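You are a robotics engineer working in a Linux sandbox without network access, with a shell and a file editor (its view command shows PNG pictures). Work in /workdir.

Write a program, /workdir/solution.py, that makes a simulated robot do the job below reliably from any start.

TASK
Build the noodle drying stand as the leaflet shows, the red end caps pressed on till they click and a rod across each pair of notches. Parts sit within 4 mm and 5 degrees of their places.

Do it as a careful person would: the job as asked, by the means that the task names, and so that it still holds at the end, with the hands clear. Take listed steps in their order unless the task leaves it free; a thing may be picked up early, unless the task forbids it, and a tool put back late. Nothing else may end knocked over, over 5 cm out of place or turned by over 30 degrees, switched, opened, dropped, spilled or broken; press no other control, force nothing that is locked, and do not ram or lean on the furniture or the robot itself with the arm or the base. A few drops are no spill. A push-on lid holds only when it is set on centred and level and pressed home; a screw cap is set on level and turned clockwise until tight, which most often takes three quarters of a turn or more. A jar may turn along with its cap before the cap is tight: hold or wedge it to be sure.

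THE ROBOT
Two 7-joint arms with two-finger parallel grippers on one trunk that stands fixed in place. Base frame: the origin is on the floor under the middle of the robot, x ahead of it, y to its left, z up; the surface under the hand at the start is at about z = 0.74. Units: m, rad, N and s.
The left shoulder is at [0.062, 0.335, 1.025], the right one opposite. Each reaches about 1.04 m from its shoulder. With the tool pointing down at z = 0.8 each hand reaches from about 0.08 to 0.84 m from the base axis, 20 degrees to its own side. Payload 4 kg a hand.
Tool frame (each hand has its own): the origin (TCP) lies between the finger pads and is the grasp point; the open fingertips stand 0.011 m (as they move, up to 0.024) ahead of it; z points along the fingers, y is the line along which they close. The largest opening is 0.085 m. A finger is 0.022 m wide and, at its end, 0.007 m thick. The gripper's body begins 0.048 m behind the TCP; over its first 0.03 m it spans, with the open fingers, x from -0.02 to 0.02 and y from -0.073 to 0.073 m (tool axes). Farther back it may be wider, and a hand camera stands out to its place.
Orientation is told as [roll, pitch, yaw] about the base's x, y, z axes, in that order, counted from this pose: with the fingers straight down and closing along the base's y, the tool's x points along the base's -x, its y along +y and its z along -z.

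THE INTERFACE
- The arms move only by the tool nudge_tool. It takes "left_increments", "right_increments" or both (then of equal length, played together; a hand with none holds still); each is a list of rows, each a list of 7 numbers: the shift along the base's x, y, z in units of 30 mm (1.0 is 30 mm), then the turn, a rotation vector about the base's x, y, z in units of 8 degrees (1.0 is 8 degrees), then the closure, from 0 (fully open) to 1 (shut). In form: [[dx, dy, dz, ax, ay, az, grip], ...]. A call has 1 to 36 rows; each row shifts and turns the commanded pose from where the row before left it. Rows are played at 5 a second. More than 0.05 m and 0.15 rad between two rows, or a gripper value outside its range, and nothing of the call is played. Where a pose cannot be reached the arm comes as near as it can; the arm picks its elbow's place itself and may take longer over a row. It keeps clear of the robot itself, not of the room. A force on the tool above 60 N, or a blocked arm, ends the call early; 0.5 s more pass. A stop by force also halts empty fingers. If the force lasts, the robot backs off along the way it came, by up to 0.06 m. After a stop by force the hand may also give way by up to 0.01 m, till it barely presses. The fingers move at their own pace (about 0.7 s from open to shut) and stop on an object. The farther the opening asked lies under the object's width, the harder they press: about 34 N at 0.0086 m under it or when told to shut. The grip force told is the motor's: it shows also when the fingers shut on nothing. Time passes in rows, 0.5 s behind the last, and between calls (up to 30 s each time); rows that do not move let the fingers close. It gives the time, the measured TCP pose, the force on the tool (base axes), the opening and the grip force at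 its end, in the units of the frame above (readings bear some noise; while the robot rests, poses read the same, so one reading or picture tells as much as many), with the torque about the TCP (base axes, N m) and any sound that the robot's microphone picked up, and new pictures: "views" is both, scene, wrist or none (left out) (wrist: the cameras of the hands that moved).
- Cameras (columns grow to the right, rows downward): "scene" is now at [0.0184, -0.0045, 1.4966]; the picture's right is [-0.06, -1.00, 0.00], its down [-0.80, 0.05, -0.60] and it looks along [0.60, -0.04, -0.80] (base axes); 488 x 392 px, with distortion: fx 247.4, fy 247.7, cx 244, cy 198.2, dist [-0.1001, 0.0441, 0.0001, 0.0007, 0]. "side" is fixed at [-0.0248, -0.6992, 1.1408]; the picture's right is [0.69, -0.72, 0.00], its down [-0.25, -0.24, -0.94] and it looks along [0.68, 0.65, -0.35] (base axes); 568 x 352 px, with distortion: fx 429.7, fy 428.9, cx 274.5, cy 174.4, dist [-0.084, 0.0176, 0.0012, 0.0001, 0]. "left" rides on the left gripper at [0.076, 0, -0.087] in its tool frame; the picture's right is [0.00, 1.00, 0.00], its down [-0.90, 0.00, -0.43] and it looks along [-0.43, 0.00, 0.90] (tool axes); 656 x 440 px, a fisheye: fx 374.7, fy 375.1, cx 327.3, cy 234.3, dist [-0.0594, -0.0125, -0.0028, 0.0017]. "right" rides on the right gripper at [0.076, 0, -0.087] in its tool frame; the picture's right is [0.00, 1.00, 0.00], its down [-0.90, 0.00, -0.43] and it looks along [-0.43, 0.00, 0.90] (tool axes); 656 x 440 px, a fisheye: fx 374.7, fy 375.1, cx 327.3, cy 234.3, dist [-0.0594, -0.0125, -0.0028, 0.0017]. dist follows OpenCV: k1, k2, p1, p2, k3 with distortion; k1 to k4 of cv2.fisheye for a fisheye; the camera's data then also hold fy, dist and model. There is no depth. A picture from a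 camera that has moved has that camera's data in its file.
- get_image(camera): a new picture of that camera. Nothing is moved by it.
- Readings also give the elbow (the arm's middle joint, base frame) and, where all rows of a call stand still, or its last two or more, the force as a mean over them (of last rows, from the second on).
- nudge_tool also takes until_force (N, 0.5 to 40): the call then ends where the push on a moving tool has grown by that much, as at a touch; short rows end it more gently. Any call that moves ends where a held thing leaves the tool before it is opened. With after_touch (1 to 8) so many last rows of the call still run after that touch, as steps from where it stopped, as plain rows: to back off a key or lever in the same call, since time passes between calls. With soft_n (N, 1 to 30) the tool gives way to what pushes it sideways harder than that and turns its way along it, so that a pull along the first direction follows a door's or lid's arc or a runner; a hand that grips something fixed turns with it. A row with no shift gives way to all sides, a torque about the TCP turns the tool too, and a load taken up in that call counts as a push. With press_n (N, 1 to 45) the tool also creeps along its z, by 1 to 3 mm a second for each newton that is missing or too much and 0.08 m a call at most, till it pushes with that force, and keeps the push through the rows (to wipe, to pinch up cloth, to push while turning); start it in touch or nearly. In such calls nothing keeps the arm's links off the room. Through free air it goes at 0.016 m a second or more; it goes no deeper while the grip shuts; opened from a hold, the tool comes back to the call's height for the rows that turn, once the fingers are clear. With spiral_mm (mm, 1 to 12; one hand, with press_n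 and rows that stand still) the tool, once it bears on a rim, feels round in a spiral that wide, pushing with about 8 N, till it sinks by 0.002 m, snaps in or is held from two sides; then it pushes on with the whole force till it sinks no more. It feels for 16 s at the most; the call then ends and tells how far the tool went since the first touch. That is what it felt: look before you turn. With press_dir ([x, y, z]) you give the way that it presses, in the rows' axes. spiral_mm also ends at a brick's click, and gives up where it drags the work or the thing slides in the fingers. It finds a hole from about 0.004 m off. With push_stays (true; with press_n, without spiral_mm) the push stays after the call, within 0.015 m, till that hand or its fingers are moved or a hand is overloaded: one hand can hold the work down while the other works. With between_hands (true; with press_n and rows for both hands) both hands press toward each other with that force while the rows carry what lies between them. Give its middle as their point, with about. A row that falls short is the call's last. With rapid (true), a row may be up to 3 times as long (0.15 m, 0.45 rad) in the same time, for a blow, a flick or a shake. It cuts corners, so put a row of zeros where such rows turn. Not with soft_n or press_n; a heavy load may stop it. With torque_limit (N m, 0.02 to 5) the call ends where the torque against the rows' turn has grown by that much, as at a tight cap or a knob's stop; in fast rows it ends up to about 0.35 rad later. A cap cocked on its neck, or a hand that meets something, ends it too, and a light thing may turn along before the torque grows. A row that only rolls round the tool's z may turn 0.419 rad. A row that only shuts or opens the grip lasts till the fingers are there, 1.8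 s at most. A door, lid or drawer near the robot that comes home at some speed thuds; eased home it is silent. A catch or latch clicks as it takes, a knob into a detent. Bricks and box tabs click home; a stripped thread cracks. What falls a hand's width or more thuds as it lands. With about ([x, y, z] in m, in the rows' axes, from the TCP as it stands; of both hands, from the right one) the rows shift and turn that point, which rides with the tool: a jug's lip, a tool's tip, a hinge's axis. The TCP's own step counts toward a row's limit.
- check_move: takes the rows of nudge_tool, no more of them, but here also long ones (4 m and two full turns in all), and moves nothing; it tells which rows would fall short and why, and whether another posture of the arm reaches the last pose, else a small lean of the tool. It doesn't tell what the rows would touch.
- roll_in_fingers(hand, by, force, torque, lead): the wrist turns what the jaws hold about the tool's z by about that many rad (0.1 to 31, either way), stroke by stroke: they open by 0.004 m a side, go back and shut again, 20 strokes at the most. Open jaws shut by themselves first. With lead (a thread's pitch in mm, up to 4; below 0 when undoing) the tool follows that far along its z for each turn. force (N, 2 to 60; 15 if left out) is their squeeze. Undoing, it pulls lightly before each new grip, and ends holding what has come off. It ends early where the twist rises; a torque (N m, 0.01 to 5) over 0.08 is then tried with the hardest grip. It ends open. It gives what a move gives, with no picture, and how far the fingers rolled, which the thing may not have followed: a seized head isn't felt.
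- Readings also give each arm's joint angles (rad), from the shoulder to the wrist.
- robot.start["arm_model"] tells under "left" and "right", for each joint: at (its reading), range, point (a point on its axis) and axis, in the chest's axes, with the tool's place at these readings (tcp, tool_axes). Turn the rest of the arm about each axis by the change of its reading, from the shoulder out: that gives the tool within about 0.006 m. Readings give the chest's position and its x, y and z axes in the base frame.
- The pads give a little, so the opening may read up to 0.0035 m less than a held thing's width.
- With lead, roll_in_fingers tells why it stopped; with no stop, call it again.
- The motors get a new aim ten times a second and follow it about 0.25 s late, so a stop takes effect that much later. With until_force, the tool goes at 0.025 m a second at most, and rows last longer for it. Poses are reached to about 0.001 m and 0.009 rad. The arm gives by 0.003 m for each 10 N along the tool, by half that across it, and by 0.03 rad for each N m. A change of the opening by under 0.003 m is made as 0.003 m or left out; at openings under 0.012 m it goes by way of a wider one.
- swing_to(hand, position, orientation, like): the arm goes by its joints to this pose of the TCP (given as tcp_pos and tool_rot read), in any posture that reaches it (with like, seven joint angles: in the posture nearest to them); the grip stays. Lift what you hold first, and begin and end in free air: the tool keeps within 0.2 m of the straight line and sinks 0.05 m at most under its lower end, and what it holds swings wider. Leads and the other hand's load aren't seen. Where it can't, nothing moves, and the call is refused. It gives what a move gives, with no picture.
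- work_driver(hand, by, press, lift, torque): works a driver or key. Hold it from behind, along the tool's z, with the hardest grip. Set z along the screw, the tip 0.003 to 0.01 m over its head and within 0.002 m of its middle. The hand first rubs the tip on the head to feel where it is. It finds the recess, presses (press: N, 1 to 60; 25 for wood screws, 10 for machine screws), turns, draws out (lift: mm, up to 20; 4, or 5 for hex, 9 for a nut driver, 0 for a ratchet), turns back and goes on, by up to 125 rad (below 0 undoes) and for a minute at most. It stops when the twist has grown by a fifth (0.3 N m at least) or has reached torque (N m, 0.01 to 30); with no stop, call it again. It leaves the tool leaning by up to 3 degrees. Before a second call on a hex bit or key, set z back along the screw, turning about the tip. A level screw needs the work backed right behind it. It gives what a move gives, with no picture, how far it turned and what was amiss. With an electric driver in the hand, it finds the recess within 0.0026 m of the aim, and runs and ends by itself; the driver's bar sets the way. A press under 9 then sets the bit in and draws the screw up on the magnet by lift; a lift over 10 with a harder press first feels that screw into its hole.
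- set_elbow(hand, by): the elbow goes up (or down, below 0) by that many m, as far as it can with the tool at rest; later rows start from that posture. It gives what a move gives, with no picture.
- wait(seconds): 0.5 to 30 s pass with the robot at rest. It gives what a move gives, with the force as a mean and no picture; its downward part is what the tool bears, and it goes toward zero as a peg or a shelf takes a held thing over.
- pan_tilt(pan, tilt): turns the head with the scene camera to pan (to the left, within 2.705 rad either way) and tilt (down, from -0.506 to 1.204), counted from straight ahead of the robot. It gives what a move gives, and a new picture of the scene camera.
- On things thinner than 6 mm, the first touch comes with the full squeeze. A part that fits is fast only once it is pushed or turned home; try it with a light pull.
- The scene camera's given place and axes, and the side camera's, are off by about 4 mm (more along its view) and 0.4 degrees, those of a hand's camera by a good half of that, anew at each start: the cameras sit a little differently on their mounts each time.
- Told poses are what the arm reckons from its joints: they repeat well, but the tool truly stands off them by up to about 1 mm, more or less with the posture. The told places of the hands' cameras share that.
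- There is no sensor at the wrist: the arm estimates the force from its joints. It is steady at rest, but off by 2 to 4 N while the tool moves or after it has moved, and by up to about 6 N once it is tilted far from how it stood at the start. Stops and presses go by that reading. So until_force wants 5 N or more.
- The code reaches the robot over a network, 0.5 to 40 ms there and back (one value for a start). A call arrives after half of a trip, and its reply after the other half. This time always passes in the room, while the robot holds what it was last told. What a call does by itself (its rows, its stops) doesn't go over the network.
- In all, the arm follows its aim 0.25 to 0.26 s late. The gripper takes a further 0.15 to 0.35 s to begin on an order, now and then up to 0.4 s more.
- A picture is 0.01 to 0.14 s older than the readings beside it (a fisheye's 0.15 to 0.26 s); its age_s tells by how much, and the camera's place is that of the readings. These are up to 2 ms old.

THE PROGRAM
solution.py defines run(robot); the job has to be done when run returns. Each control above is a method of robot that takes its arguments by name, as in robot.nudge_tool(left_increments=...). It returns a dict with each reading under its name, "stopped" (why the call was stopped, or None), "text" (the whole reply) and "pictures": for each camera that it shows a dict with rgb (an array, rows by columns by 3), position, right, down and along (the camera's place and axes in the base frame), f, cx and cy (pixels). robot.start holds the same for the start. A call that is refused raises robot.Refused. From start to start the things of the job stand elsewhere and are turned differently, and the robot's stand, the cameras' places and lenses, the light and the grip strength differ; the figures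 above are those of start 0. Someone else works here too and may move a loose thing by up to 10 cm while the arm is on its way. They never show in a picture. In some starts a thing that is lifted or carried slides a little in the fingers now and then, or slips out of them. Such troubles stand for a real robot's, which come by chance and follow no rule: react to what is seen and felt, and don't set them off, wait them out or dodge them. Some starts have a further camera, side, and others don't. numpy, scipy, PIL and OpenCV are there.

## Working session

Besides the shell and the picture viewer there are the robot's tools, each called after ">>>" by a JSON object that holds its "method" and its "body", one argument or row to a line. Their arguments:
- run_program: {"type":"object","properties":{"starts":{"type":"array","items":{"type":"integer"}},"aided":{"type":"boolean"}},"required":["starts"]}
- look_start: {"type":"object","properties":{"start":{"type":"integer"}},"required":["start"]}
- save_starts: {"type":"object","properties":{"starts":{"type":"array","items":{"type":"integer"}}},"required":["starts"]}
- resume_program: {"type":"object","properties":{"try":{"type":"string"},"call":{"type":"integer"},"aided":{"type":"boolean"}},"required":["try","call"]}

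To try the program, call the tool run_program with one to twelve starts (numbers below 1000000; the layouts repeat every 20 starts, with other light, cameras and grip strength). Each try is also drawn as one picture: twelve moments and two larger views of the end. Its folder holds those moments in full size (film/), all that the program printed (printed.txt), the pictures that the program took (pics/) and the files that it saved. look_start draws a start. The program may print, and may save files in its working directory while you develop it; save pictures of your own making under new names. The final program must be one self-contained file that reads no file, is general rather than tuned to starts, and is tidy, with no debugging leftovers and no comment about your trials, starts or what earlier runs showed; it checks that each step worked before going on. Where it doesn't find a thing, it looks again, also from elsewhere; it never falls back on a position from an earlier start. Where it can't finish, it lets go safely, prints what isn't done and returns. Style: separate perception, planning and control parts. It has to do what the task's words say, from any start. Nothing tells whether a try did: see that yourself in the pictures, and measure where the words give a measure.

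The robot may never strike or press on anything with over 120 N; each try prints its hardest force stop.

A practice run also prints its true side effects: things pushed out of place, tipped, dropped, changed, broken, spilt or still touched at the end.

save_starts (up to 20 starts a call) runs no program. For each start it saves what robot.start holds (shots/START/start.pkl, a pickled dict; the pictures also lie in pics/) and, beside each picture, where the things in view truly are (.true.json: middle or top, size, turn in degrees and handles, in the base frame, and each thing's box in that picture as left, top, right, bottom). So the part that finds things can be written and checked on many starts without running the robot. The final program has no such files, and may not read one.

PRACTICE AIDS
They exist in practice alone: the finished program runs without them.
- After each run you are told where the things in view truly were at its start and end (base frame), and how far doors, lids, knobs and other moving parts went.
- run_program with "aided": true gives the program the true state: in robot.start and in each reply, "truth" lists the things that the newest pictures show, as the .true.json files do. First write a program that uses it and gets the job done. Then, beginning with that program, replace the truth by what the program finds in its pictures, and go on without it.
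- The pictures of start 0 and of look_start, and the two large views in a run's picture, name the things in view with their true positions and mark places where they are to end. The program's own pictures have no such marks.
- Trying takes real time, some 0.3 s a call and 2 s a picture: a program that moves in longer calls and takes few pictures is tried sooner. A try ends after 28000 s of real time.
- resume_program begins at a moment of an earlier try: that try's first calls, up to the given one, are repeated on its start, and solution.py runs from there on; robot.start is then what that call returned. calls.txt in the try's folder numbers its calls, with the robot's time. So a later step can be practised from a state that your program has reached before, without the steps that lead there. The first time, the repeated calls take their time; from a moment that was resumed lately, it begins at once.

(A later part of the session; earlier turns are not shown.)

View /workdir/tmp/a.png

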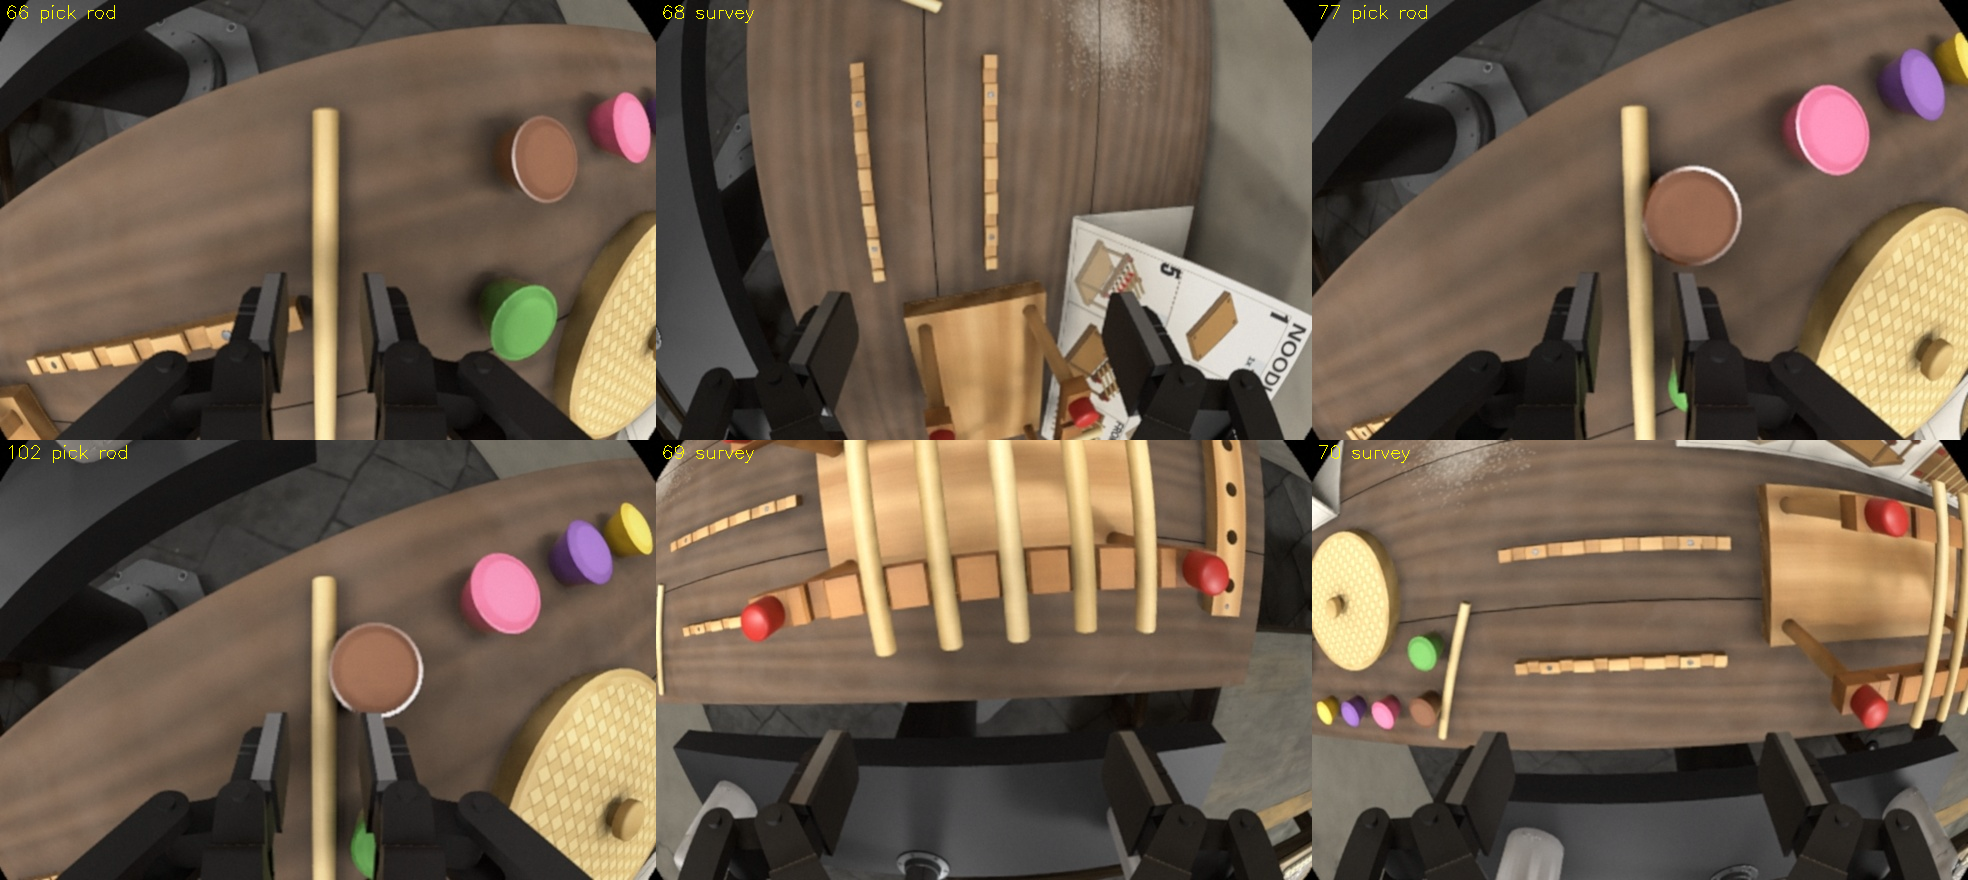

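```bash
cd /workdir && ls && wc -l src/*.py && cat mk.sh && cat src/1_geometry.py
```

```text
__pycache__
camlib.py
ed.py
exp1.py
exp2.py
exp3.py
exp4.py
exp5.py
exp6.py
exp7.py
final.py
ik_test.py
jl.py
lib0.py
m1.py
m2.py
m3.py
m4.py
mk.sh
pics
pt.py
runs
shots
show.py
solution.py
src
start0
t1.py
t2.py
t3.py
t4.py
t5.py
t6.py
t7.py
t8.py
t9.py
tmp
tools_util.py
up.py
v1.py
v2.py
v3.py
v4.py
v5.py
v6.py
v7.py
v8.py
  284 src/1_geometry.py
  727 src/2_perception.py
  385 src/3_planning.py
  118 src/4_control.py
  400 src/5_job.py
   82 src/dev.py
   71 src/probe_ctl.py
    1 src/x_short.py
 2068 total
#!/bin/bash
# mk.sh: final program;  mk.sh dev [extra]: with the logging wrapper
cd /workdir; cat src/[1-5]_*.py > final.py; cp final.py solution.py
[ -n "$1" ] && cat src/dev.py $2 >> solution.py
python -m py_compile solution.py; wc -l final.py
"""Build the noodle drying stand: posts, rails, clicked caps, rods.

The file has five parts: geometry, perception, planning, control and the job.
Units are m, rad and N; poses are in the robot's base frame unless told otherwise.
"""
import functools
import itertools

import cv2
import numpy as np
from scipy.spatial import Delaunay, cKDTree
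from scipy.spatial.transform import Rotation

# =============================================================================
# Geometry: poses, solids and the shapes of the kit and of the hand
# =============================================================================

X, Y, UP = np.eye(3)
FINGERS_DOWN = np.diag([-1.0, 1.0, -1.0])
SIDE = {"left": 1, "right": -1}
FULL_OPENING = 0.085
NOMINAL_TABLE = 0.74

BASE_SIZE = np.array([0.160, 0.284, 0.030])
HOLE_X, HOLE_Y, HOLE_RADIUS, HOLE_DEPTH = 0.060, 0.122, 0.0082, 0.025
POST_LENGTH, POST_RADIUS = 0.183, 0.008
PIN_LENGTH, PIN_RADIUS, PIN_TIP_RADIUS = 0.033, 0.005, 0.0025
RAIL_LENGTH, RAIL_WIDTH, RAIL_HEIGHT = 0.276, 0.022, 0.020
NOTCHES = np.arange(-2.5, 3) * 0.036
NOTCH_WIDTH, NOTCH_DEPTH = 0.014, 0.008
CAP_LENGTH, CAP_RADIUS, CAP_ROUNDING = 0.022, 0.011, 0.005
ROD_LENGTH, ROD_RADIUS = 0.190, 0.006
LEAFLET_WIDTH, LEAFLET_HEIGHT, LEAFLET_LEAN = 0.420, 0.297, 0.436


def unit(v):
    return v / (np.linalg.norm(v, axis=-1, keepdims=True) + 1e-12)


def turn(vector):
    """The rotation matrix of a rotation vector."""
    return Rotation.from_rotvec(vector).as_matrix()


def turn_vector(matrix):
    return Rotation.from_matrix(matrix).as_rotvec()


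def wrap(angle):
    return (angle + np.pi) % (2 * np.pi) - np.pi


def heading(angle):
    return np.array([np.cos(angle), np.sin(angle), 0.0])


def axes_along(z, x=UP):
    """Axes with the given z, and with x as near to the given x as it can be."""
    z = unit(np.asarray(z, float))
    y = np.cross(z, x)
    y = unit(y if np.linalg.norm(y) > 1e-6 else np.cross(z, X))
    return np.column_stack([np.cross(y, z), y, z])


def tool_axes(lean, yaw):
    """Fingers down, turned about the vertical by yaw, then leant by a level rotation vector."""
    return turn(lean) @ turn(yaw * UP) @ FINGERS_DOWN


def lean_and_yaw(axes):
    """The inverse of tool_axes."""
    hinge = np.cross(-UP, axes[:, 2])
    lean = unit(hinge) * np.arctan2(np.linalg.norm(hinge), -axes[2, 2])
    level = turn(-lean) @ axes @ FINGERS_DOWN
    return lean, np.arctan2(level[1, 0], level[0, 0])


class Pose:
    """A place p and axes R (as columns)."""

    def __init__(self, p=(0, 0, 0), R=np.eye(3)):
        self.p, self.R = np.array(p, float), np.array(R, float)

    def __matmul__(self, other):
        return Pose(self.map(other.p), self.R @ other.R)

    @property
    def axis(self):
        return self.R[:, 2]

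    def inverse(self):
        return Pose(-self.p @ self.R, self.R.T)

    def map(self, points):
        return np.asarray(points) @ self.R.T + self.p

    def unmap(self, points):
        return (np.asarray(points) - self.p) @ self.R

    def shifted(self, vector):
        return Pose(self.p + vector, self.R)

    def spun(self, vector):
        """Turned about its own axes."""
        return Pose(self.p, self.R @ turn(vector))


class Solid:
    """A box, or a cylinder along its z, given by its half sizes."""

    def __init__(self, pose, half, is_round=False):
        self.pose, self.half, self.is_round = pose, np.array(half, float), is_round

    def placed(self, pose):
        return Solid(pose @ self.pose, self.half, self.is_round)

    def distance(self, points):
        """Signed distance from each point to the surface."""
        q = self.pose.unmap(points)
        if self.is_round:
            parts = [np.hypot(q[:, 0], q[:, 1]) - self.half[0], np.abs(q[:, 2]) - self.half[2]]
        else:
            parts = [np.abs(q[:, i]) - self.half[i] for i in range(3)]
        outside = np.sqrt(sum(np.maximum(d, 0) ** 2 for d in parts))
        return outside + np.minimum(functools.reduce(np.maximum, parts), 0)

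    def hides(self, eye, points, margin=0.0):
        """Whether the solid, grown by margin, lies between the eye and each point."""
        start = self.pose.unmap(eye)
        ray = self.pose.unmap(points) - start + 1e-12
        half = self.half + margin
        low, high = (-half - start) / ray, (half - start) / ray
        enter, leave = np.minimum(low, high), np.maximum(low, high)
        if self.is_round:
            a, b = ray[:, 0] ** 2 + ray[:, 1] ** 2, ray[:, :2] @ start[:2]
            root = np.sqrt(np.maximum(b * b - a * (start[:2] @ start[:2] - half[0] ** 2), 0))
            enter[:, 0], leave[:, 0] = (-b - root) / a, (-b + root) / a
        return np.maximum(enter.max(1), 0) < np.minimum(leave.min(1), 1)

    def skin(self, step):
        """Points on the surface, about step apart."""
        ticks = [np.linspace(-h, h, int(np.ceil(2 * h / step)) + 1) for h in self.half]
        grid = np.stack(np.meshgrid(*ticks, indexing="ij"), -1).reshape(-1, 3)
        grid = grid[(np.abs(grid) > self.half - 1e-9).any(1)]
        if self.is_round:
            radial = grid[:, :2]
            grid[:, :2] = unit(radial) * np.abs(radial).max(1, keepdims=True)
        return self.pose.map(grid)


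def box(xs, ys, zs):
    bounds = np.sort([xs, ys, zs], axis=1)
    return Solid(Pose(bounds.mean(1)), np.diff(bounds)[:, 0] / 2)


def cylinder(radius, z0, z1):
    return Solid(Pose((0, 0, (z0 + z1) / 2)), (radius, radius, (z1 - z0) / 2), True)


def both(size):
    return -size / 2, size / 2


def rail_teeth():
    """The stretches along a rail that are not cut by a notch."""
    cuts = np.add.outer(NOTCHES, both(NOTCH_WIDTH)).ravel()
    return np.r_[-RAIL_LENGTH / 2, cuts, RAIL_LENGTH / 2].reshape(-1, 2)


SHOULDER = POST_LENGTH / 2 - PIN_LENGTH
NOTCH_FLOOR = RAIL_HEIGHT / 2 - NOTCH_DEPTH

# A part's z runs along its length, towards a post's pin and a cap's closed end.
# A rail's notches open towards its x. The leaflet stands on its origin and leans to its x.
SOLIDS = {
    "base": [box(*map(both, BASE_SIZE))],
    "post": [cylinder(POST_RADIUS, -POST_LENGTH / 2, SHOULDER),
             cylinder(PIN_RADIUS, SHOULDER, POST_LENGTH / 2)],
    "rail": [box((-RAIL_HEIGHT / 2, NOTCH_FLOOR), both(RAIL_WIDTH), both(RAIL_LENGTH))]
    + [box(both(RAIL_HEIGHT), both(RAIL_WIDTH), tooth) for tooth in rail_teeth()],
    "cap": [cylinder(CAP_RADIUS, *both(CAP_LENGTH))],
    "rod": [cylinder(ROD_RADIUS, *both(ROD_LENGTH))],
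    "leaflet": [box((0, 0.003), both(LEAFLET_WIDTH), (0, LEAFLET_HEIGHT))
                .placed(Pose(R=turn(LEAFLET_LEAN * Y)))],
}
THICKNESS = {"post": 2 * POST_RADIUS, "rail": RAIL_WIDTH, "cap": 2 * CAP_RADIUS, "rod": 2 * ROD_RADIUS}
LENGTH = {"post": POST_LENGTH, "rail": RAIL_LENGTH, "cap": CAP_LENGTH, "rod": ROD_LENGTH}


def seats():
    """Where each part belongs, in the base's own frame, in the leaflet's order."""
    foot = BASE_SIZE[2] / 2 - HOLE_DEPTH
    rail = foot + POST_LENGTH - PIN_LENGTH + RAIL_HEIGHT / 2
    corners = [(x, y) for y in (HOLE_Y, -HOLE_Y) for x in (HOLE_X, -HOLE_X)]
    return {
        "post": [Pose((x, y, foot + POST_LENGTH / 2)) for x, y in corners],
        "rail": [Pose((x, 0, rail), axes_along(Y)) for x in (HOLE_X, -HOLE_X)],
        "cap": [Pose((x, y, rail + (RAIL_HEIGHT + CAP_LENGTH) / 2)) for x, y in corners],
        "rod": [Pose((0, y, rail + NOTCH_FLOOR + ROD_RADIUS), axes_along(X)) for y in NOTCHES],
    }


SEATS = seats()
ORDER = [(kind, number) for kind in SEATS for number in range(len(SEATS[kind]))]


class Body:
    """A thing of a known kind at a pose. A base also has the seats, (kind, number), that are filled."""

    def __init__(self, kind, pose, filled=()):
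        self.kind, self.pose, self.filled = kind, pose, tuple(filled)

    def at(self, pose):
        return Body(self.kind, pose, self.filled)

    def without(self, seat):
        return Body(self.kind, self.pose, [other for other in self.filled if other != seat])

    def including(self, seat):
        return Body(self.kind, self.pose, self.without(seat).filled + (seat,))

    def seated(self, seat):
        """The part that belongs in a seat of this base."""
        return Body(seat[0], self.pose @ SEATS[seat[0]][seat[1]])

    def pieces(self):
        return [Body(self.kind, self.pose)] + [self.seated(seat) for seat in self.filled]

    def solids(self):
        return [solid.placed(piece.pose) for piece in self.pieces() for solid in SOLIDS[piece.kind]]

    def distance(self, points):
        return np.min([solid.distance(points) for solid in self.solids()], axis=0)


def solids_of(bodies):
    return [solid for body in bodies for solid in body.solids()]


# The hand in its tool frame, as (solid, spacing of its test points).
HAND_BODY = [
    (box(both(0.060), both(0.084), (-0.100, -0.046)), 0.010),
    (cylinder(0.040, -0.250, -0.100), 0.016),
    (cylinder(0.050, -0.360, -0.250), 0.024),
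    (box((0.030, 0.097), both(0.040), (-0.115, -0.082)), 0.010),
    (box((0.030, 0.075), both(0.094), (-0.170, -0.115)), 0.014),
    (box((-0.060, -0.030), both(0.030), (-0.118, -0.082)), 0.012),
]
FINGER_WIDTH = 0.022
CAMERA_PLACE, CAMERA_AIM = np.array([0.076, 0, -0.087]), np.array([-0.34, 0, 0.94])


def fingertip(opening):
    """How far ahead of the TCP the fingers end."""
    return 0.024 - 0.013 * (opening / FULL_OPENING) ** 3


def finger_solids(opening_mm):
    gap, tip = opening_mm / 2000, fingertip(opening_mm / 1000)
    return [solid for s in (1, -1) for solid in (
        (box(both(FINGER_WIDTH), (s * gap, s * (gap + 0.007)), (tip - 0.006, tip)), 0.004),
        (box(both(FINGER_WIDTH), (s * gap, s * (gap + 0.013)), (tip - 0.036, tip - 0.006)), 0.005),
        (box(both(0.040), (s * gap, s * (gap + 0.032)), (tip - 0.054, tip - 0.036)), 0.007),
        (box(both(0.040), (s * max(gap, 0.014), s * (gap + 0.040)), (-0.050, tip - 0.054)), 0.008),
        (box(both(0.040), (s * 0.040, s * max(0.068, gap + 0.032)), (-0.095, -0.050)), 0.010),
    )]


@functools.lru_cache(None)
def hand_points(opening_mm):
    """Points on the hand, and for each the margin that its spacing calls for."""
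    skins = [(solid.skin(step), step) for solid, step in HAND_BODY + finger_solids(opening_mm)]
    margins = [np.full(len(skin), max(0.7 * step - 0.0035, 0)) for skin, step in skins]
    return np.vstack([skin for skin, _ in skins]), np.concatenate(margins)


@functools.lru_cache(None)
def part_points(kind):
    return np.vstack([solid.skin(0.008) for solid in SOLIDS[kind]])


def millimetres(width):
    return int(round(width * 1000))
```

```bash
cd /workdir && sed -n 1,420p src/2_perception.py
```

```text
# =============================================================================
# Perception: cameras, fitting the shapes' edges to pictures, finding things
# =============================================================================

EDGE_CONTRAST = 0.030       # least change of colour per pixel, over the brightness, at an edge
DARK_FRINGE = 0.0003        # the width of a cap's border that is too dark to show red
GOOD_FIT, SURE_FIT = 0.6, 0.75      # shares of a body's visible edges that the pictures show

# How far a fitted pose may stray from the expected one: shifts, then turns.
LYING_FLAT = np.array([0.01, 0.01, 0.0004, 0.003, 0.003, 0.1])          # about the room's axes
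LYING_ANYHOW = np.array([0.01, 0.01, 0.01, 0.1, 0.1, 0.1])
UNDISTURBED = np.array([0.004, 0.004, 0.0006, 0.006, 0.006, 0.03])
SEATED = np.array([0.003, 0.003, 0.0015, 0.01, 0.01, 0.02])
AS_GRASPED = np.array([0.002, 0.0015, 0.0002, 0.004, 0.008, 0.004])     # about the tool's axes
SLID = np.array([0.004, 0.0015, 0.004, 0.004, 0.05, 0.004])
MOUNT_ERROR = np.array([0.002, 0.002, 0.003, 0.004, 0.004, 0.004])
ARM_ERROR = np.array([0.0004, 0.0004, 0.0004, 0.001, 0.001, 0.001])
TABLE_ERROR = 0.01
SEAT_TOLERANCE = {"post": (0.004, 0.06), "rail": (0.004, 0.04), "cap": (0.005, 0.1), "rod": (0.003, 0.06)}

# The heights over the table on which parts are looked for, the likeliest first.
LEVELS = {"post": (0, 0.03, 0.015), "rail": (0, 0.03, 0.015), "cap": (0, 0.03, 0.015), "rod": (0.012, 0, 0.03, 0.171)}
MATERIAL = {"post": "brown", "rail": "brown", "cap": "red", "rod": "pale"}


class View:
    """A picture with its camera. A hand's picture also has that hand's pose and opening."""

    def __init__(self, picture, tool=None, opening=0.0):
        u, _, vt = np.linalg.svd(np.column_stack([picture[k] for k in ("right", "down", "along")]))
        self.told = self.pose = Pose(picture["position"], u @ vt)
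        self.focal = np.array([picture["f"], picture.get("fy", picture["f"])])
        self.centre = np.array([picture["cx"], picture["cy"]])
        self.dist = np.r_[picture.get("dist", []), np.zeros(5)]
        self.fisheye = picture.get("model") == "fisheye"
        self.rgb = cv2.GaussianBlur(np.asarray(picture["rgb"], np.float32), (0, 0), 0.6)
        self.tool, self.opening = tool, opening
        self.materials = {}

    def remount(self, error):
        """Correct the camera's told pose by a shift and a turn about its own axes."""
        self.pose = self.told @ Pose(error[:3], turn(error[3:6]))
        self.__dict__.pop("unblocked", None)
        return self

    def project(self, points):
        q, k = self.pose.unmap(points), self.dist
        x, y, z = q[..., 0], q[..., 1], q[..., 2]
        if self.fisheye:
            r = np.hypot(x, y) + 1e-12
            t = np.minimum(np.arctan2(r, z), 1.3)
            scale = t * np.polyval([k[3], k[2], k[1], k[0], 1], t * t) / r
            u, v = x * scale, y * scale
        else:
            x, y = x / np.maximum(z, 1e-3), y / np.maximum(z, 1e-3)
            r2 = x * x + y * y
            scale = np.polyval([k[4], k[1], k[0], 1], r2)
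            u = x * scale + 2 * k[2] * x * y + k[3] * (r2 + 2 * x * x)
            v = y * scale + 2 * k[3] * x * y + k[2] * (r2 + 2 * y * y)
        return np.stack([u, v], -1) * self.focal + self.centre

    def in_frame(self, pixels, border=3):
        size = np.array(self.rgb.shape[1::-1])
        return ((pixels > border) & (pixels < size - 1 - border)).all(-1)

    def sample(self, pixels, image=None):
        """The picture's values at a two-dimensional array of pixel places."""
        pixels = np.clip(pixels, -9999, 9999).astype(np.float32)
        return cv2.remap(self.rgb if image is None else image, pixels[..., 0], pixels[..., 1],
                         cv2.INTER_LINEAR, borderMode=cv2.BORDER_REPLICATE)

    def hidden(self, points, solids, margin):
        """Which of the points lie behind one of the solids."""
        hidden = np.zeros(len(points), bool)
        if len(points) and len(solids):
            rays = unit(points - self.pose.p)
            centres = np.array([solid.pose.p for solid in solids]) - self.pose.p
            radii = np.linalg.norm([solid.half for solid in solids], axis=1) + margin
            misses = (centres ** 2).sum(1) - (rays @ centres.T).max(0) ** 2
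            for solid in itertools.compress(solids, misses < radii ** 2):
                hidden |= solid.hides(self.pose.p, points, margin)
        return hidden

    def redness(self):
        """A picture in which a cap's outline shows but its shading does not."""
        red, green = self.rgb[..., 0], self.rgb[..., 1]
        return np.dstack([200 * np.clip((red - green) / (red + green + 20), 0, 0.5), np.full_like(red, 100)])

    def gradient(self):
        """The relative change of the brightness per pixel, to the right and downward."""
        return np.dstack(np.gradient(np.log(cv2.GaussianBlur(self.rgb.mean(-1), (0, 0), 0.8) + 20))[::-1])

    def unblocked(self):
        """One where the hand's own fingers are not in the picture, else zero."""
        mask = np.ones(self.rgb.shape[:2], np.float32)
        for solid, _ in finger_solids(millimetres(self.opening)) if self.tool else ():
            skin = self.tool.map(solid.skin(0.01))
            skin = skin[self.pose.unmap(skin)[:, 2] > 0.03]
            if len(skin) > 2:
                cv2.fillConvexPoly(mask, cv2.convexHull(self.project(skin).astype(np.int32)), 0)
        return cv2.erode(mask, np.ones((9, 9), np.uint8))

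    def between_fingers(self, points):
        return self.tool is not None and np.abs(self.tool.unmap(points)[:, 1]) < self.opening / 2 + 0.0015

    def shows(self, pixels):
        free = self.sample(pixels.reshape(-1, pixels.shape[-2], 2), self.unblocked) > 0.99
        return self.in_frame(pixels) & free.reshape(pixels.shape[:-1])


# ---- the edges of the shapes: rows of (point, direction, whether it marks an end) ----

def line_edge(a, b, step=0.006, end=False):
    a, b = np.array(a, float), np.array(b, float)
    count = max(int(np.linalg.norm(b - a) / step), 1)
    points = a + np.outer((np.arange(count) + 0.5) / count, b - a)
    return np.c_[points, np.tile(unit(b - a), (count, 1)), np.full(count, end)]


def ring_edge(pose, radius, count=20, end=True):
    angles = np.linspace(0, 2 * np.pi, count, endpoint=False)
    spokes = np.c_[np.cos(angles), np.sin(angles), 0 * angles]
    return np.c_[pose.map(radius * spokes), np.cross(UP, spokes) @ pose.R.T, np.full(count, end)]


def loop_edge(corners, step, end=False):
    return np.vstack([line_edge(a, b, step, end) for a, b in zip(corners, np.roll(corners, -1, 0))])


def flank_edges(radius, z0, z1, eye, step=0.006):
    """The two lines along which a cylinder turns away from the eye."""
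    middle = np.arctan2(eye[1], eye[0])
    spread = np.arccos(min(radius / np.hypot(eye[0], eye[1]), 1))
    flanks = [radius * heading(middle + s * spread) for s in (1, -1)]
    return np.vstack([line_edge(f + z0 * UP, f + z1 * UP, step) for f in flanks])


def cap_outline(eye):
    """A cap's outline as seen from the eye: its rounded end, its flanks and half of its rim."""
    middle, radius = (CAP_LENGTH / 2 - CAP_ROUNDING) * UP, CAP_RADIUS - DARK_FRINGE
    dome = ring_edge(Pose(R=axes_along(eye - middle)), 1.0, 28)
    dome = dome[dome[:, 2] > 0.05]
    dome[:, :3] = middle + (radius - CAP_ROUNDING) * unit(dome[:, :3] * (1, 1, 0)) + CAP_ROUNDING * dome[:, :3]
    rim = ring_edge(Pose(-CAP_LENGTH / 2 * UP), radius, 24)
    facing = ((eye[:2] - rim[:, :2]) * rim[:, :2]).sum(1) > 0
    rim = rim[facing == (eye[2] > -CAP_LENGTH / 2)]
    return np.vstack([dome, rim, flank_edges(radius, 0.001 - CAP_LENGTH / 2, middle[2], eye, 0.002)])


SQUARE = np.array([(1, 1), (1, -1), (-1, -1), (-1, 1)])


@functools.lru_cache(None)
def fixed_edges(kind):
    if kind == "base":
        top = np.c_[SQUARE, np.ones(4)] * BASE_SIZE / 2
        holes = [ring_edge(Pose((x * HOLE_X, y * HOLE_Y, top[0, 2])), HOLE_RADIUS) for x, y in SQUARE]
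        return np.vstack([loop_edge(top, 0.008), *holes])
    if kind == "leaflet":
        sheet = np.c_[np.zeros(4), SQUARE * (LEAFLET_WIDTH / 2, LEAFLET_HEIGHT / 2) + (0, LEAFLET_HEIGHT / 2)]
        return loop_edge(sheet @ turn(LEAFLET_LEAN * Y).T, 0.01)
    if kind == "rail":
        h, w, l = RAIL_HEIGHT / 2, RAIL_WIDTH / 2, RAIL_LENGTH / 2
        edges = [line_edge((-h, s * w, -l), (-h, s * w, l)) for s in (1, -1)]
        edges += [line_edge((h, s * w, a), (h, s * w, b)) for s in (1, -1) for a, b in rail_teeth()]
        edges += [line_edge((h, -w, z), (h, w, z), end=True) for z in rail_teeth().ravel()[1:-1]]
        for s in (1, -1):
            edges.append(loop_edge(np.c_[SQUARE * (h, w), np.full(4, s * l)], 0.004, True))
            edges += [ring_edge(Pose((x, 0, s * HOLE_Y), axes_along(X)), 0.0055, 12) for x in (h, -h)]
        return np.vstack(edges)
    rings = {
        "post": [(-POST_LENGTH / 2, POST_RADIUS), (SHOULDER, POST_RADIUS), (POST_LENGTH / 2, PIN_TIP_RADIUS)],
        "rod": [(z, ROD_RADIUS) for z in both(ROD_LENGTH)],
    }
    return np.vstack([ring_edge(Pose(z * UP), radius) for z, radius in rings[kind]])


def edges_from(eye, piece):
    """A piece's fixed edges and its flanks as seen from the eye, in the room's frame."""
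    eye = piece.pose.unmap(eye)
    edges = [cap_outline(eye) if piece.kind == "cap" else fixed_edges(piece.kind)]
    if piece.kind in ("post", "rod"):
        for solid in SOLIDS[piece.kind]:
            z0, z1 = solid.pose.p[2] - solid.half[2], solid.pose.p[2] + solid.half[2]
            edges.append(flank_edges(solid.half[0], z0 + 0.002, z1 - 0.003, eye, min(0.006, (z1 - z0) / 10)))
    edges = np.vstack(edges)
    return np.c_[piece.pose.map(edges[:, :3]), edges[:, 3:6] @ piece.pose.R.T, edges[:, 6]]


def visible_edges(view, body, others):
    """The body's edge points that the view can see, with their directions and end marks."""
    edges = np.vstack([edges_from(view.pose.p, piece) for piece in body.pieces()])
    edges = edges[np.abs((unit(edges[:, :3] - view.pose.p) * edges[:, 3:6]).sum(1)) < 0.9 + (edges[:, 6] == 0)]
    pixels = view.project(edges[:, :3])
    edges = edges[view.shows(pixels) | view.in_frame(pixels) & view.between_fingers(edges[:, :3])]
    if body.kind != "cap":
        edges = edges[~view.hidden(edges[:, :3], body.solids(), -0.0004)]
    edges = edges[~view.hidden(edges[:, :3], others, 0.0008)]
    return edges[:, :3], edges[:, 3:6], edges[:, 6] > 0


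def edge_normals(view, points, directions):
    return unit(view.project(points + 0.001 * directions) - view.project(points))[:, ::-1] * (1, -1)


def edge_profiles(view, image, points, directions, offsets):
    """Each edge point's normal in the picture, and the image's change and level along that normal."""
    pixels, normals = view.project(points), edge_normals(view, points, directions)
    along = normals[:, ::-1] * (1, -1)
    steps = np.r_[offsets[0] - 1, offsets[0] - 0.5, offsets, offsets[-1] + 0.5, offsets[-1] + 1]
    places = pixels[:, None] + steps[:, None] * normals[:, None]
    colours = sum(view.sample(places + a * along[:, None], image) for a in (-1.5, 0, 1.5)) / 3
    change = np.linalg.norm(colours[:, 4:] - colours[:, :-4], axis=2) / 2
    return normals, change, np.linalg.norm(colours[:, 2:-2], axis=2) + 40


class Matches:
    """For each visible edge point of a body, the picture's edge within reach (pixels) of it."""

    def __init__(self, view, body, others, reach):
        self.view = view
        self.points, directions, self.ends = visible_edges(view, body, others)
        self.found = np.zeros(len(self.points), bool)
        self.offsets = np.zeros(len(self.points))
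        self.normals = np.zeros((len(self.points), 2))
        if not len(self.points):
            return
        steps = np.arange(-reach - 0.5, reach + 0.6, 0.5)
        image = view.redness if body.kind == "cap" else view.rgb
        self.normals, change, level = edge_profiles(view, image, self.points, directions, steps)
        before, here, after = change[:, :-2], change[:, 1:-1], change[:, 2:]
        contrast = here / level[:, 1:-1]
        peaks = (here >= before) & (here > after) & (contrast > EDGE_CONTRAST)
        merit = peaks * np.sqrt(contrast) * np.exp(-(steps[1:-1] / reach) ** 2)
        best = np.arange(len(merit)), merit.argmax(1)
        curve = np.minimum(before[best] + after[best] - 2 * here[best], -1e-6)
        self.found = peaks[best]
        self.offsets = (steps[1:-1][best[1]] + 0.25 * (before[best] - after[best]) / curve) * self.found

    def hits(self):
        """Which points have their edge close by, once the whole picture is shifted to suit them."""
        normals = self.normals * self.found[:, None]
        shift = robust_step(normals, self.offsets, np.zeros(2), np.full(2, 0.7), 3.0)
        return self.found & (np.abs(self.offsets - normals @ shift) < 1.2)

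    def slopes(self, frame):
        """How the offsets shrink as the body shifts along, and turns about, the frame's axes."""
        pixels = self.view.project(self.points)
        push = np.column_stack([((self.view.project(self.points + 1e-4 * a) - pixels) * self.normals).sum(1)
                                for a in np.eye(3)]) * self.found[:, None] / 1e-4
        return np.c_[push @ frame.R, np.cross(self.points - frame.p, push) @ frame.R]


def robust_step(slopes, offsets, so_far, leeway, reach):
    """The step that best removes the offsets, heedless of stray ones, with so_far + step in the leeway."""
    step = np.zeros(len(leeway))
    for softness in (reach, reach / 2, reach / 3, reach / 3):
        weighted = slopes.T / (1 + ((offsets - slopes @ step) / softness) ** 2) ** 2
        step = np.linalg.solve(weighted @ slopes + np.diag(leeway ** -2.0),
                               weighted @ offsets - so_far / leeway ** 2)
    return step


class Fit:
    """A body at its fitted pose, and how well the pictures bear that out."""

    def __init__(self, body, views, others):
        self.body, self.pose = body, body.pose
        matches = [Matches(view, body, others, 3.0) for view in views]
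        hits = np.concatenate([m.hits() for m in matches])
        ends = np.concatenate([m.ends for m in matches])
        self.count = len(hits)
        self.sides = hits[~ends].sum() / ((~ends).sum() + 1)
        self.ends = (hits[ends].sum() + 1.5) / (ends.sum() + 3)
        self.support = 0.6 * self.sides + 0.4 * self.ends

    @property
    def good(self):
        return self.support > GOOD_FIT and self.sides > 0.52 and self.ends > 0.4


def fit_body(body, views, others=(), leeway=UNDISTURBED, axes=np.eye(3), reaches=(6, 4, 2, 2)):
    """Shift and turn a body, within the leeway about the given axes, till its edges match."""
    def moved(x):
        return Pose(body.pose.p + axes @ x[:3], turn(axes @ x[3:]) @ body.pose.R)

    x = np.zeros(6)
    for reach in reaches:
        start = moved(x)
        matches = [Matches(view, body.at(start), others, reach) for view in views]
        slopes = np.vstack([m.slopes(Pose(start.p, axes)) for m in matches])
        x = x + robust_step(slopes, np.concatenate([m.offsets for m in matches]), x, leeway, reach)
    return Fit(body.at(moved(x)), views, others)


def best_fit(bodies, views, others=(), **how):
    """The fit that explains the most edges and claims the fewest that are not there. The first is favoured."""
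    fits = [fit_body(body, views, others, **how) for body in bodies]
    return max(fits, key=lambda fit: (fit.support - 0.5 + 0.03 * (fit is fits[0])) * fit.count)


def scan(body, views, others):
    """A long body, moved to where its edges are strongest: each end across and up, then all of it along."""
    def pairs(reach):
        return np.array(list(itertools.product(np.linspace(-reach, reach, 13), repeat=2)))

    across = unit(np.cross(body.pose.axis, UP))
    slides = np.repeat(np.linspace(-0.04, 0.04, 41)[:, None], 2, axis=1)
    length = LENGTH[body.kind]
    for way, shifts in ((across, pairs(0.012)), (body.pose.axis, slides), (UP, pairs(0.015)), (across, pairs(0.006))):
        score = -50 * np.abs(shifts).sum(1)
        for view in views:
            points, directions, _ = visible_edges(view, body, others)
            if len(points):
                along = body.pose.unmap(points)[:, 2] / length
                places = points + (shifts @ [0.5 - along, 0.5 + along])[..., None] * way
                slopes = view.sample(view.project(places), view.gradient) * edge_normals(view, points, directions)
                score += ramp(np.abs(slopes.sum(-1)), 0.01, 0.06).sum(1)
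        tail, head = shifts[score.argmax()]
        body = body.at(Pose(body.pose.p + (tail + head) / 2 * way,
                            axes_along(length * body.pose.axis + (head - tail) * way, body.pose.R[:, 0])))
    return body


# ---- coarse finding, on maps of level planes ----

class Plan:
    """A square grid on the table, about a centre."""

    def __init__(self, centre, radius, step):
        self.step, self.size = step, 2 * int(radius / step) + 1
        self.centre = np.array([centre[0], centre[1], 0])

    def points(self, z, angle=0.0):
        """The grid at a height, turned by the angle: rows run along that heading."""
        ticks = (np.arange(self.size) - self.size // 2) * self.step
        return (self.centre + z * UP + ticks[None, :, None] * heading(angle)
                + ticks[:, None, None] * heading(angle + np.pi / 2))

    def turned(self, image, angle):
        """A map made on the unturned grid, as on the grid turned by the angle."""
        warp = cv2.getRotationMatrix2D((self.size // 2, self.size // 2), np.degrees(angle), 1)
        return cv2.warpAffine(image, warp, (self.size, self.size))

    def place(self, row, column, z, angle=0.0):
        u, v = (column - self.size // 2) * self.step, (row - self.size // 2) * self.step
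        return self.centre + z * UP + u * heading(angle) + v * heading(angle + np.pi / 2)

    def mean(self, image, length, width):
        return cv2.blur(image, tuple(2 * int(d / self.step / 2) + 1 for d in (length, width)))

    def peaks(self, score, spacing, least, most):
        """(score, row, column) of the highest separate peaks."""
        tops = score >= cv2.dilate(score, np.ones((2 * int(spacing / self.step) + 1,) * 2, np.uint8))
        rows, columns = np.nonzero(tops & (score > least))
        return sorted(zip(score[rows, columns], rows, columns), reverse=True)[:most]


def ramp(value, low, high):
    return np.clip((value - low) / (high - low), 0, 1).astype(np.float32)


def colour_map(view, points):
    """The view's colours at a grid of points, and where it shows them."""
    pixels = view.project(points)
    return view.sample(pixels), view.shows(pixels)


def table_colour(views, base):
    """The table's colour, as the views' camera sees it to both sides of the base."""
    grid = Plan(base.p, 0.3, 0.005).points(base.p[2] - BASE_SIZE[2] / 2)
    outside = np.abs(base.unmap(grid)[..., :2]) - BASE_SIZE[:2] / 2
    beside = (outside[..., 0] < 0) & (outside[..., 1] > 0.02)
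    maps = [colour_map(view, grid) for view in views]
    colours = np.vstack([colours[shown & beside] for colours, shown in maps])
    low, high = np.percentile(colours[:, 0], (20, 50))
    return np.median(colours[(colours[:, 0] >= low) & (colours[:, 0] <= high)], axis=0)


def materials(rgb, table):
    """How much each pixel looks like each material, by its colour against the table's."""
    bright, green, blue = np.moveaxis(np.log((rgb + 4) / (table + 4)), -1, 0)
    red, blue = bright - green, blue - green
    wood = np.maximum(ramp(bright, -0.1, 0.1) * ramp(-blue, 0.07, 0.14), ramp(bright, 0.6, 0.7) * (blue < 0))
    coloured = ramp(np.hypot(red, blue), 0.25, 0.3) * ramp(np.maximum(bright, green), 0.1, 0.3)
    slopes = np.linalg.norm([np.gradient(c) for c in np.moveaxis(np.log(rgb + 30), -1, 0)], axis=(0, 1))
    return {
        "edge": ramp(cv2.dilate(slopes, np.ones((3, 3))), 0.02, 0.12),
        "brown": wood * ramp(red, 0.05, 0.1) * (red < 0.35),
        "pale": ramp(bright, 0.4, 0.6) * ramp(-red, 0.0, 0.03) * ramp(-blue, 0.01, 0.05),
        "red": ramp(red, 0.35, 0.55) * ramp(-blue, -0.45, -0.3) * ramp(bright, -1.0, -0.7),
        "white": ramp(green, 0.5, 0.7) * ramp(blue - red, 0.1, 0.2),
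        "thing": np.maximum(wood, coloured),
    }


def share(views, points, material):
    """For a grid of points, the share of the views showing them that see the material there."""
    total = count = 0
    for view in views:
        pixels = view.project(points)
        shown = view.shows(pixels)
        total, count = total + shown * view.sample(pixels, view.materials[material]), count + shown
    return (total / np.maximum(count, 2)).astype(np.float32)


def shading_slopes(views, points):
    """On a grid of points, the views' mean change of brightness from row to row and column to column."""
    total = count = 0
    for view in views:
        colours, shown = colour_map(view, points)
        slopes = np.dstack(np.gradient(np.log(colours.sum(-1) + 30)))
        total, count = total + shown[..., None] * slopes, count + shown[..., None]
    return (total / np.maximum(count, 2)).astype(np.float32)
```

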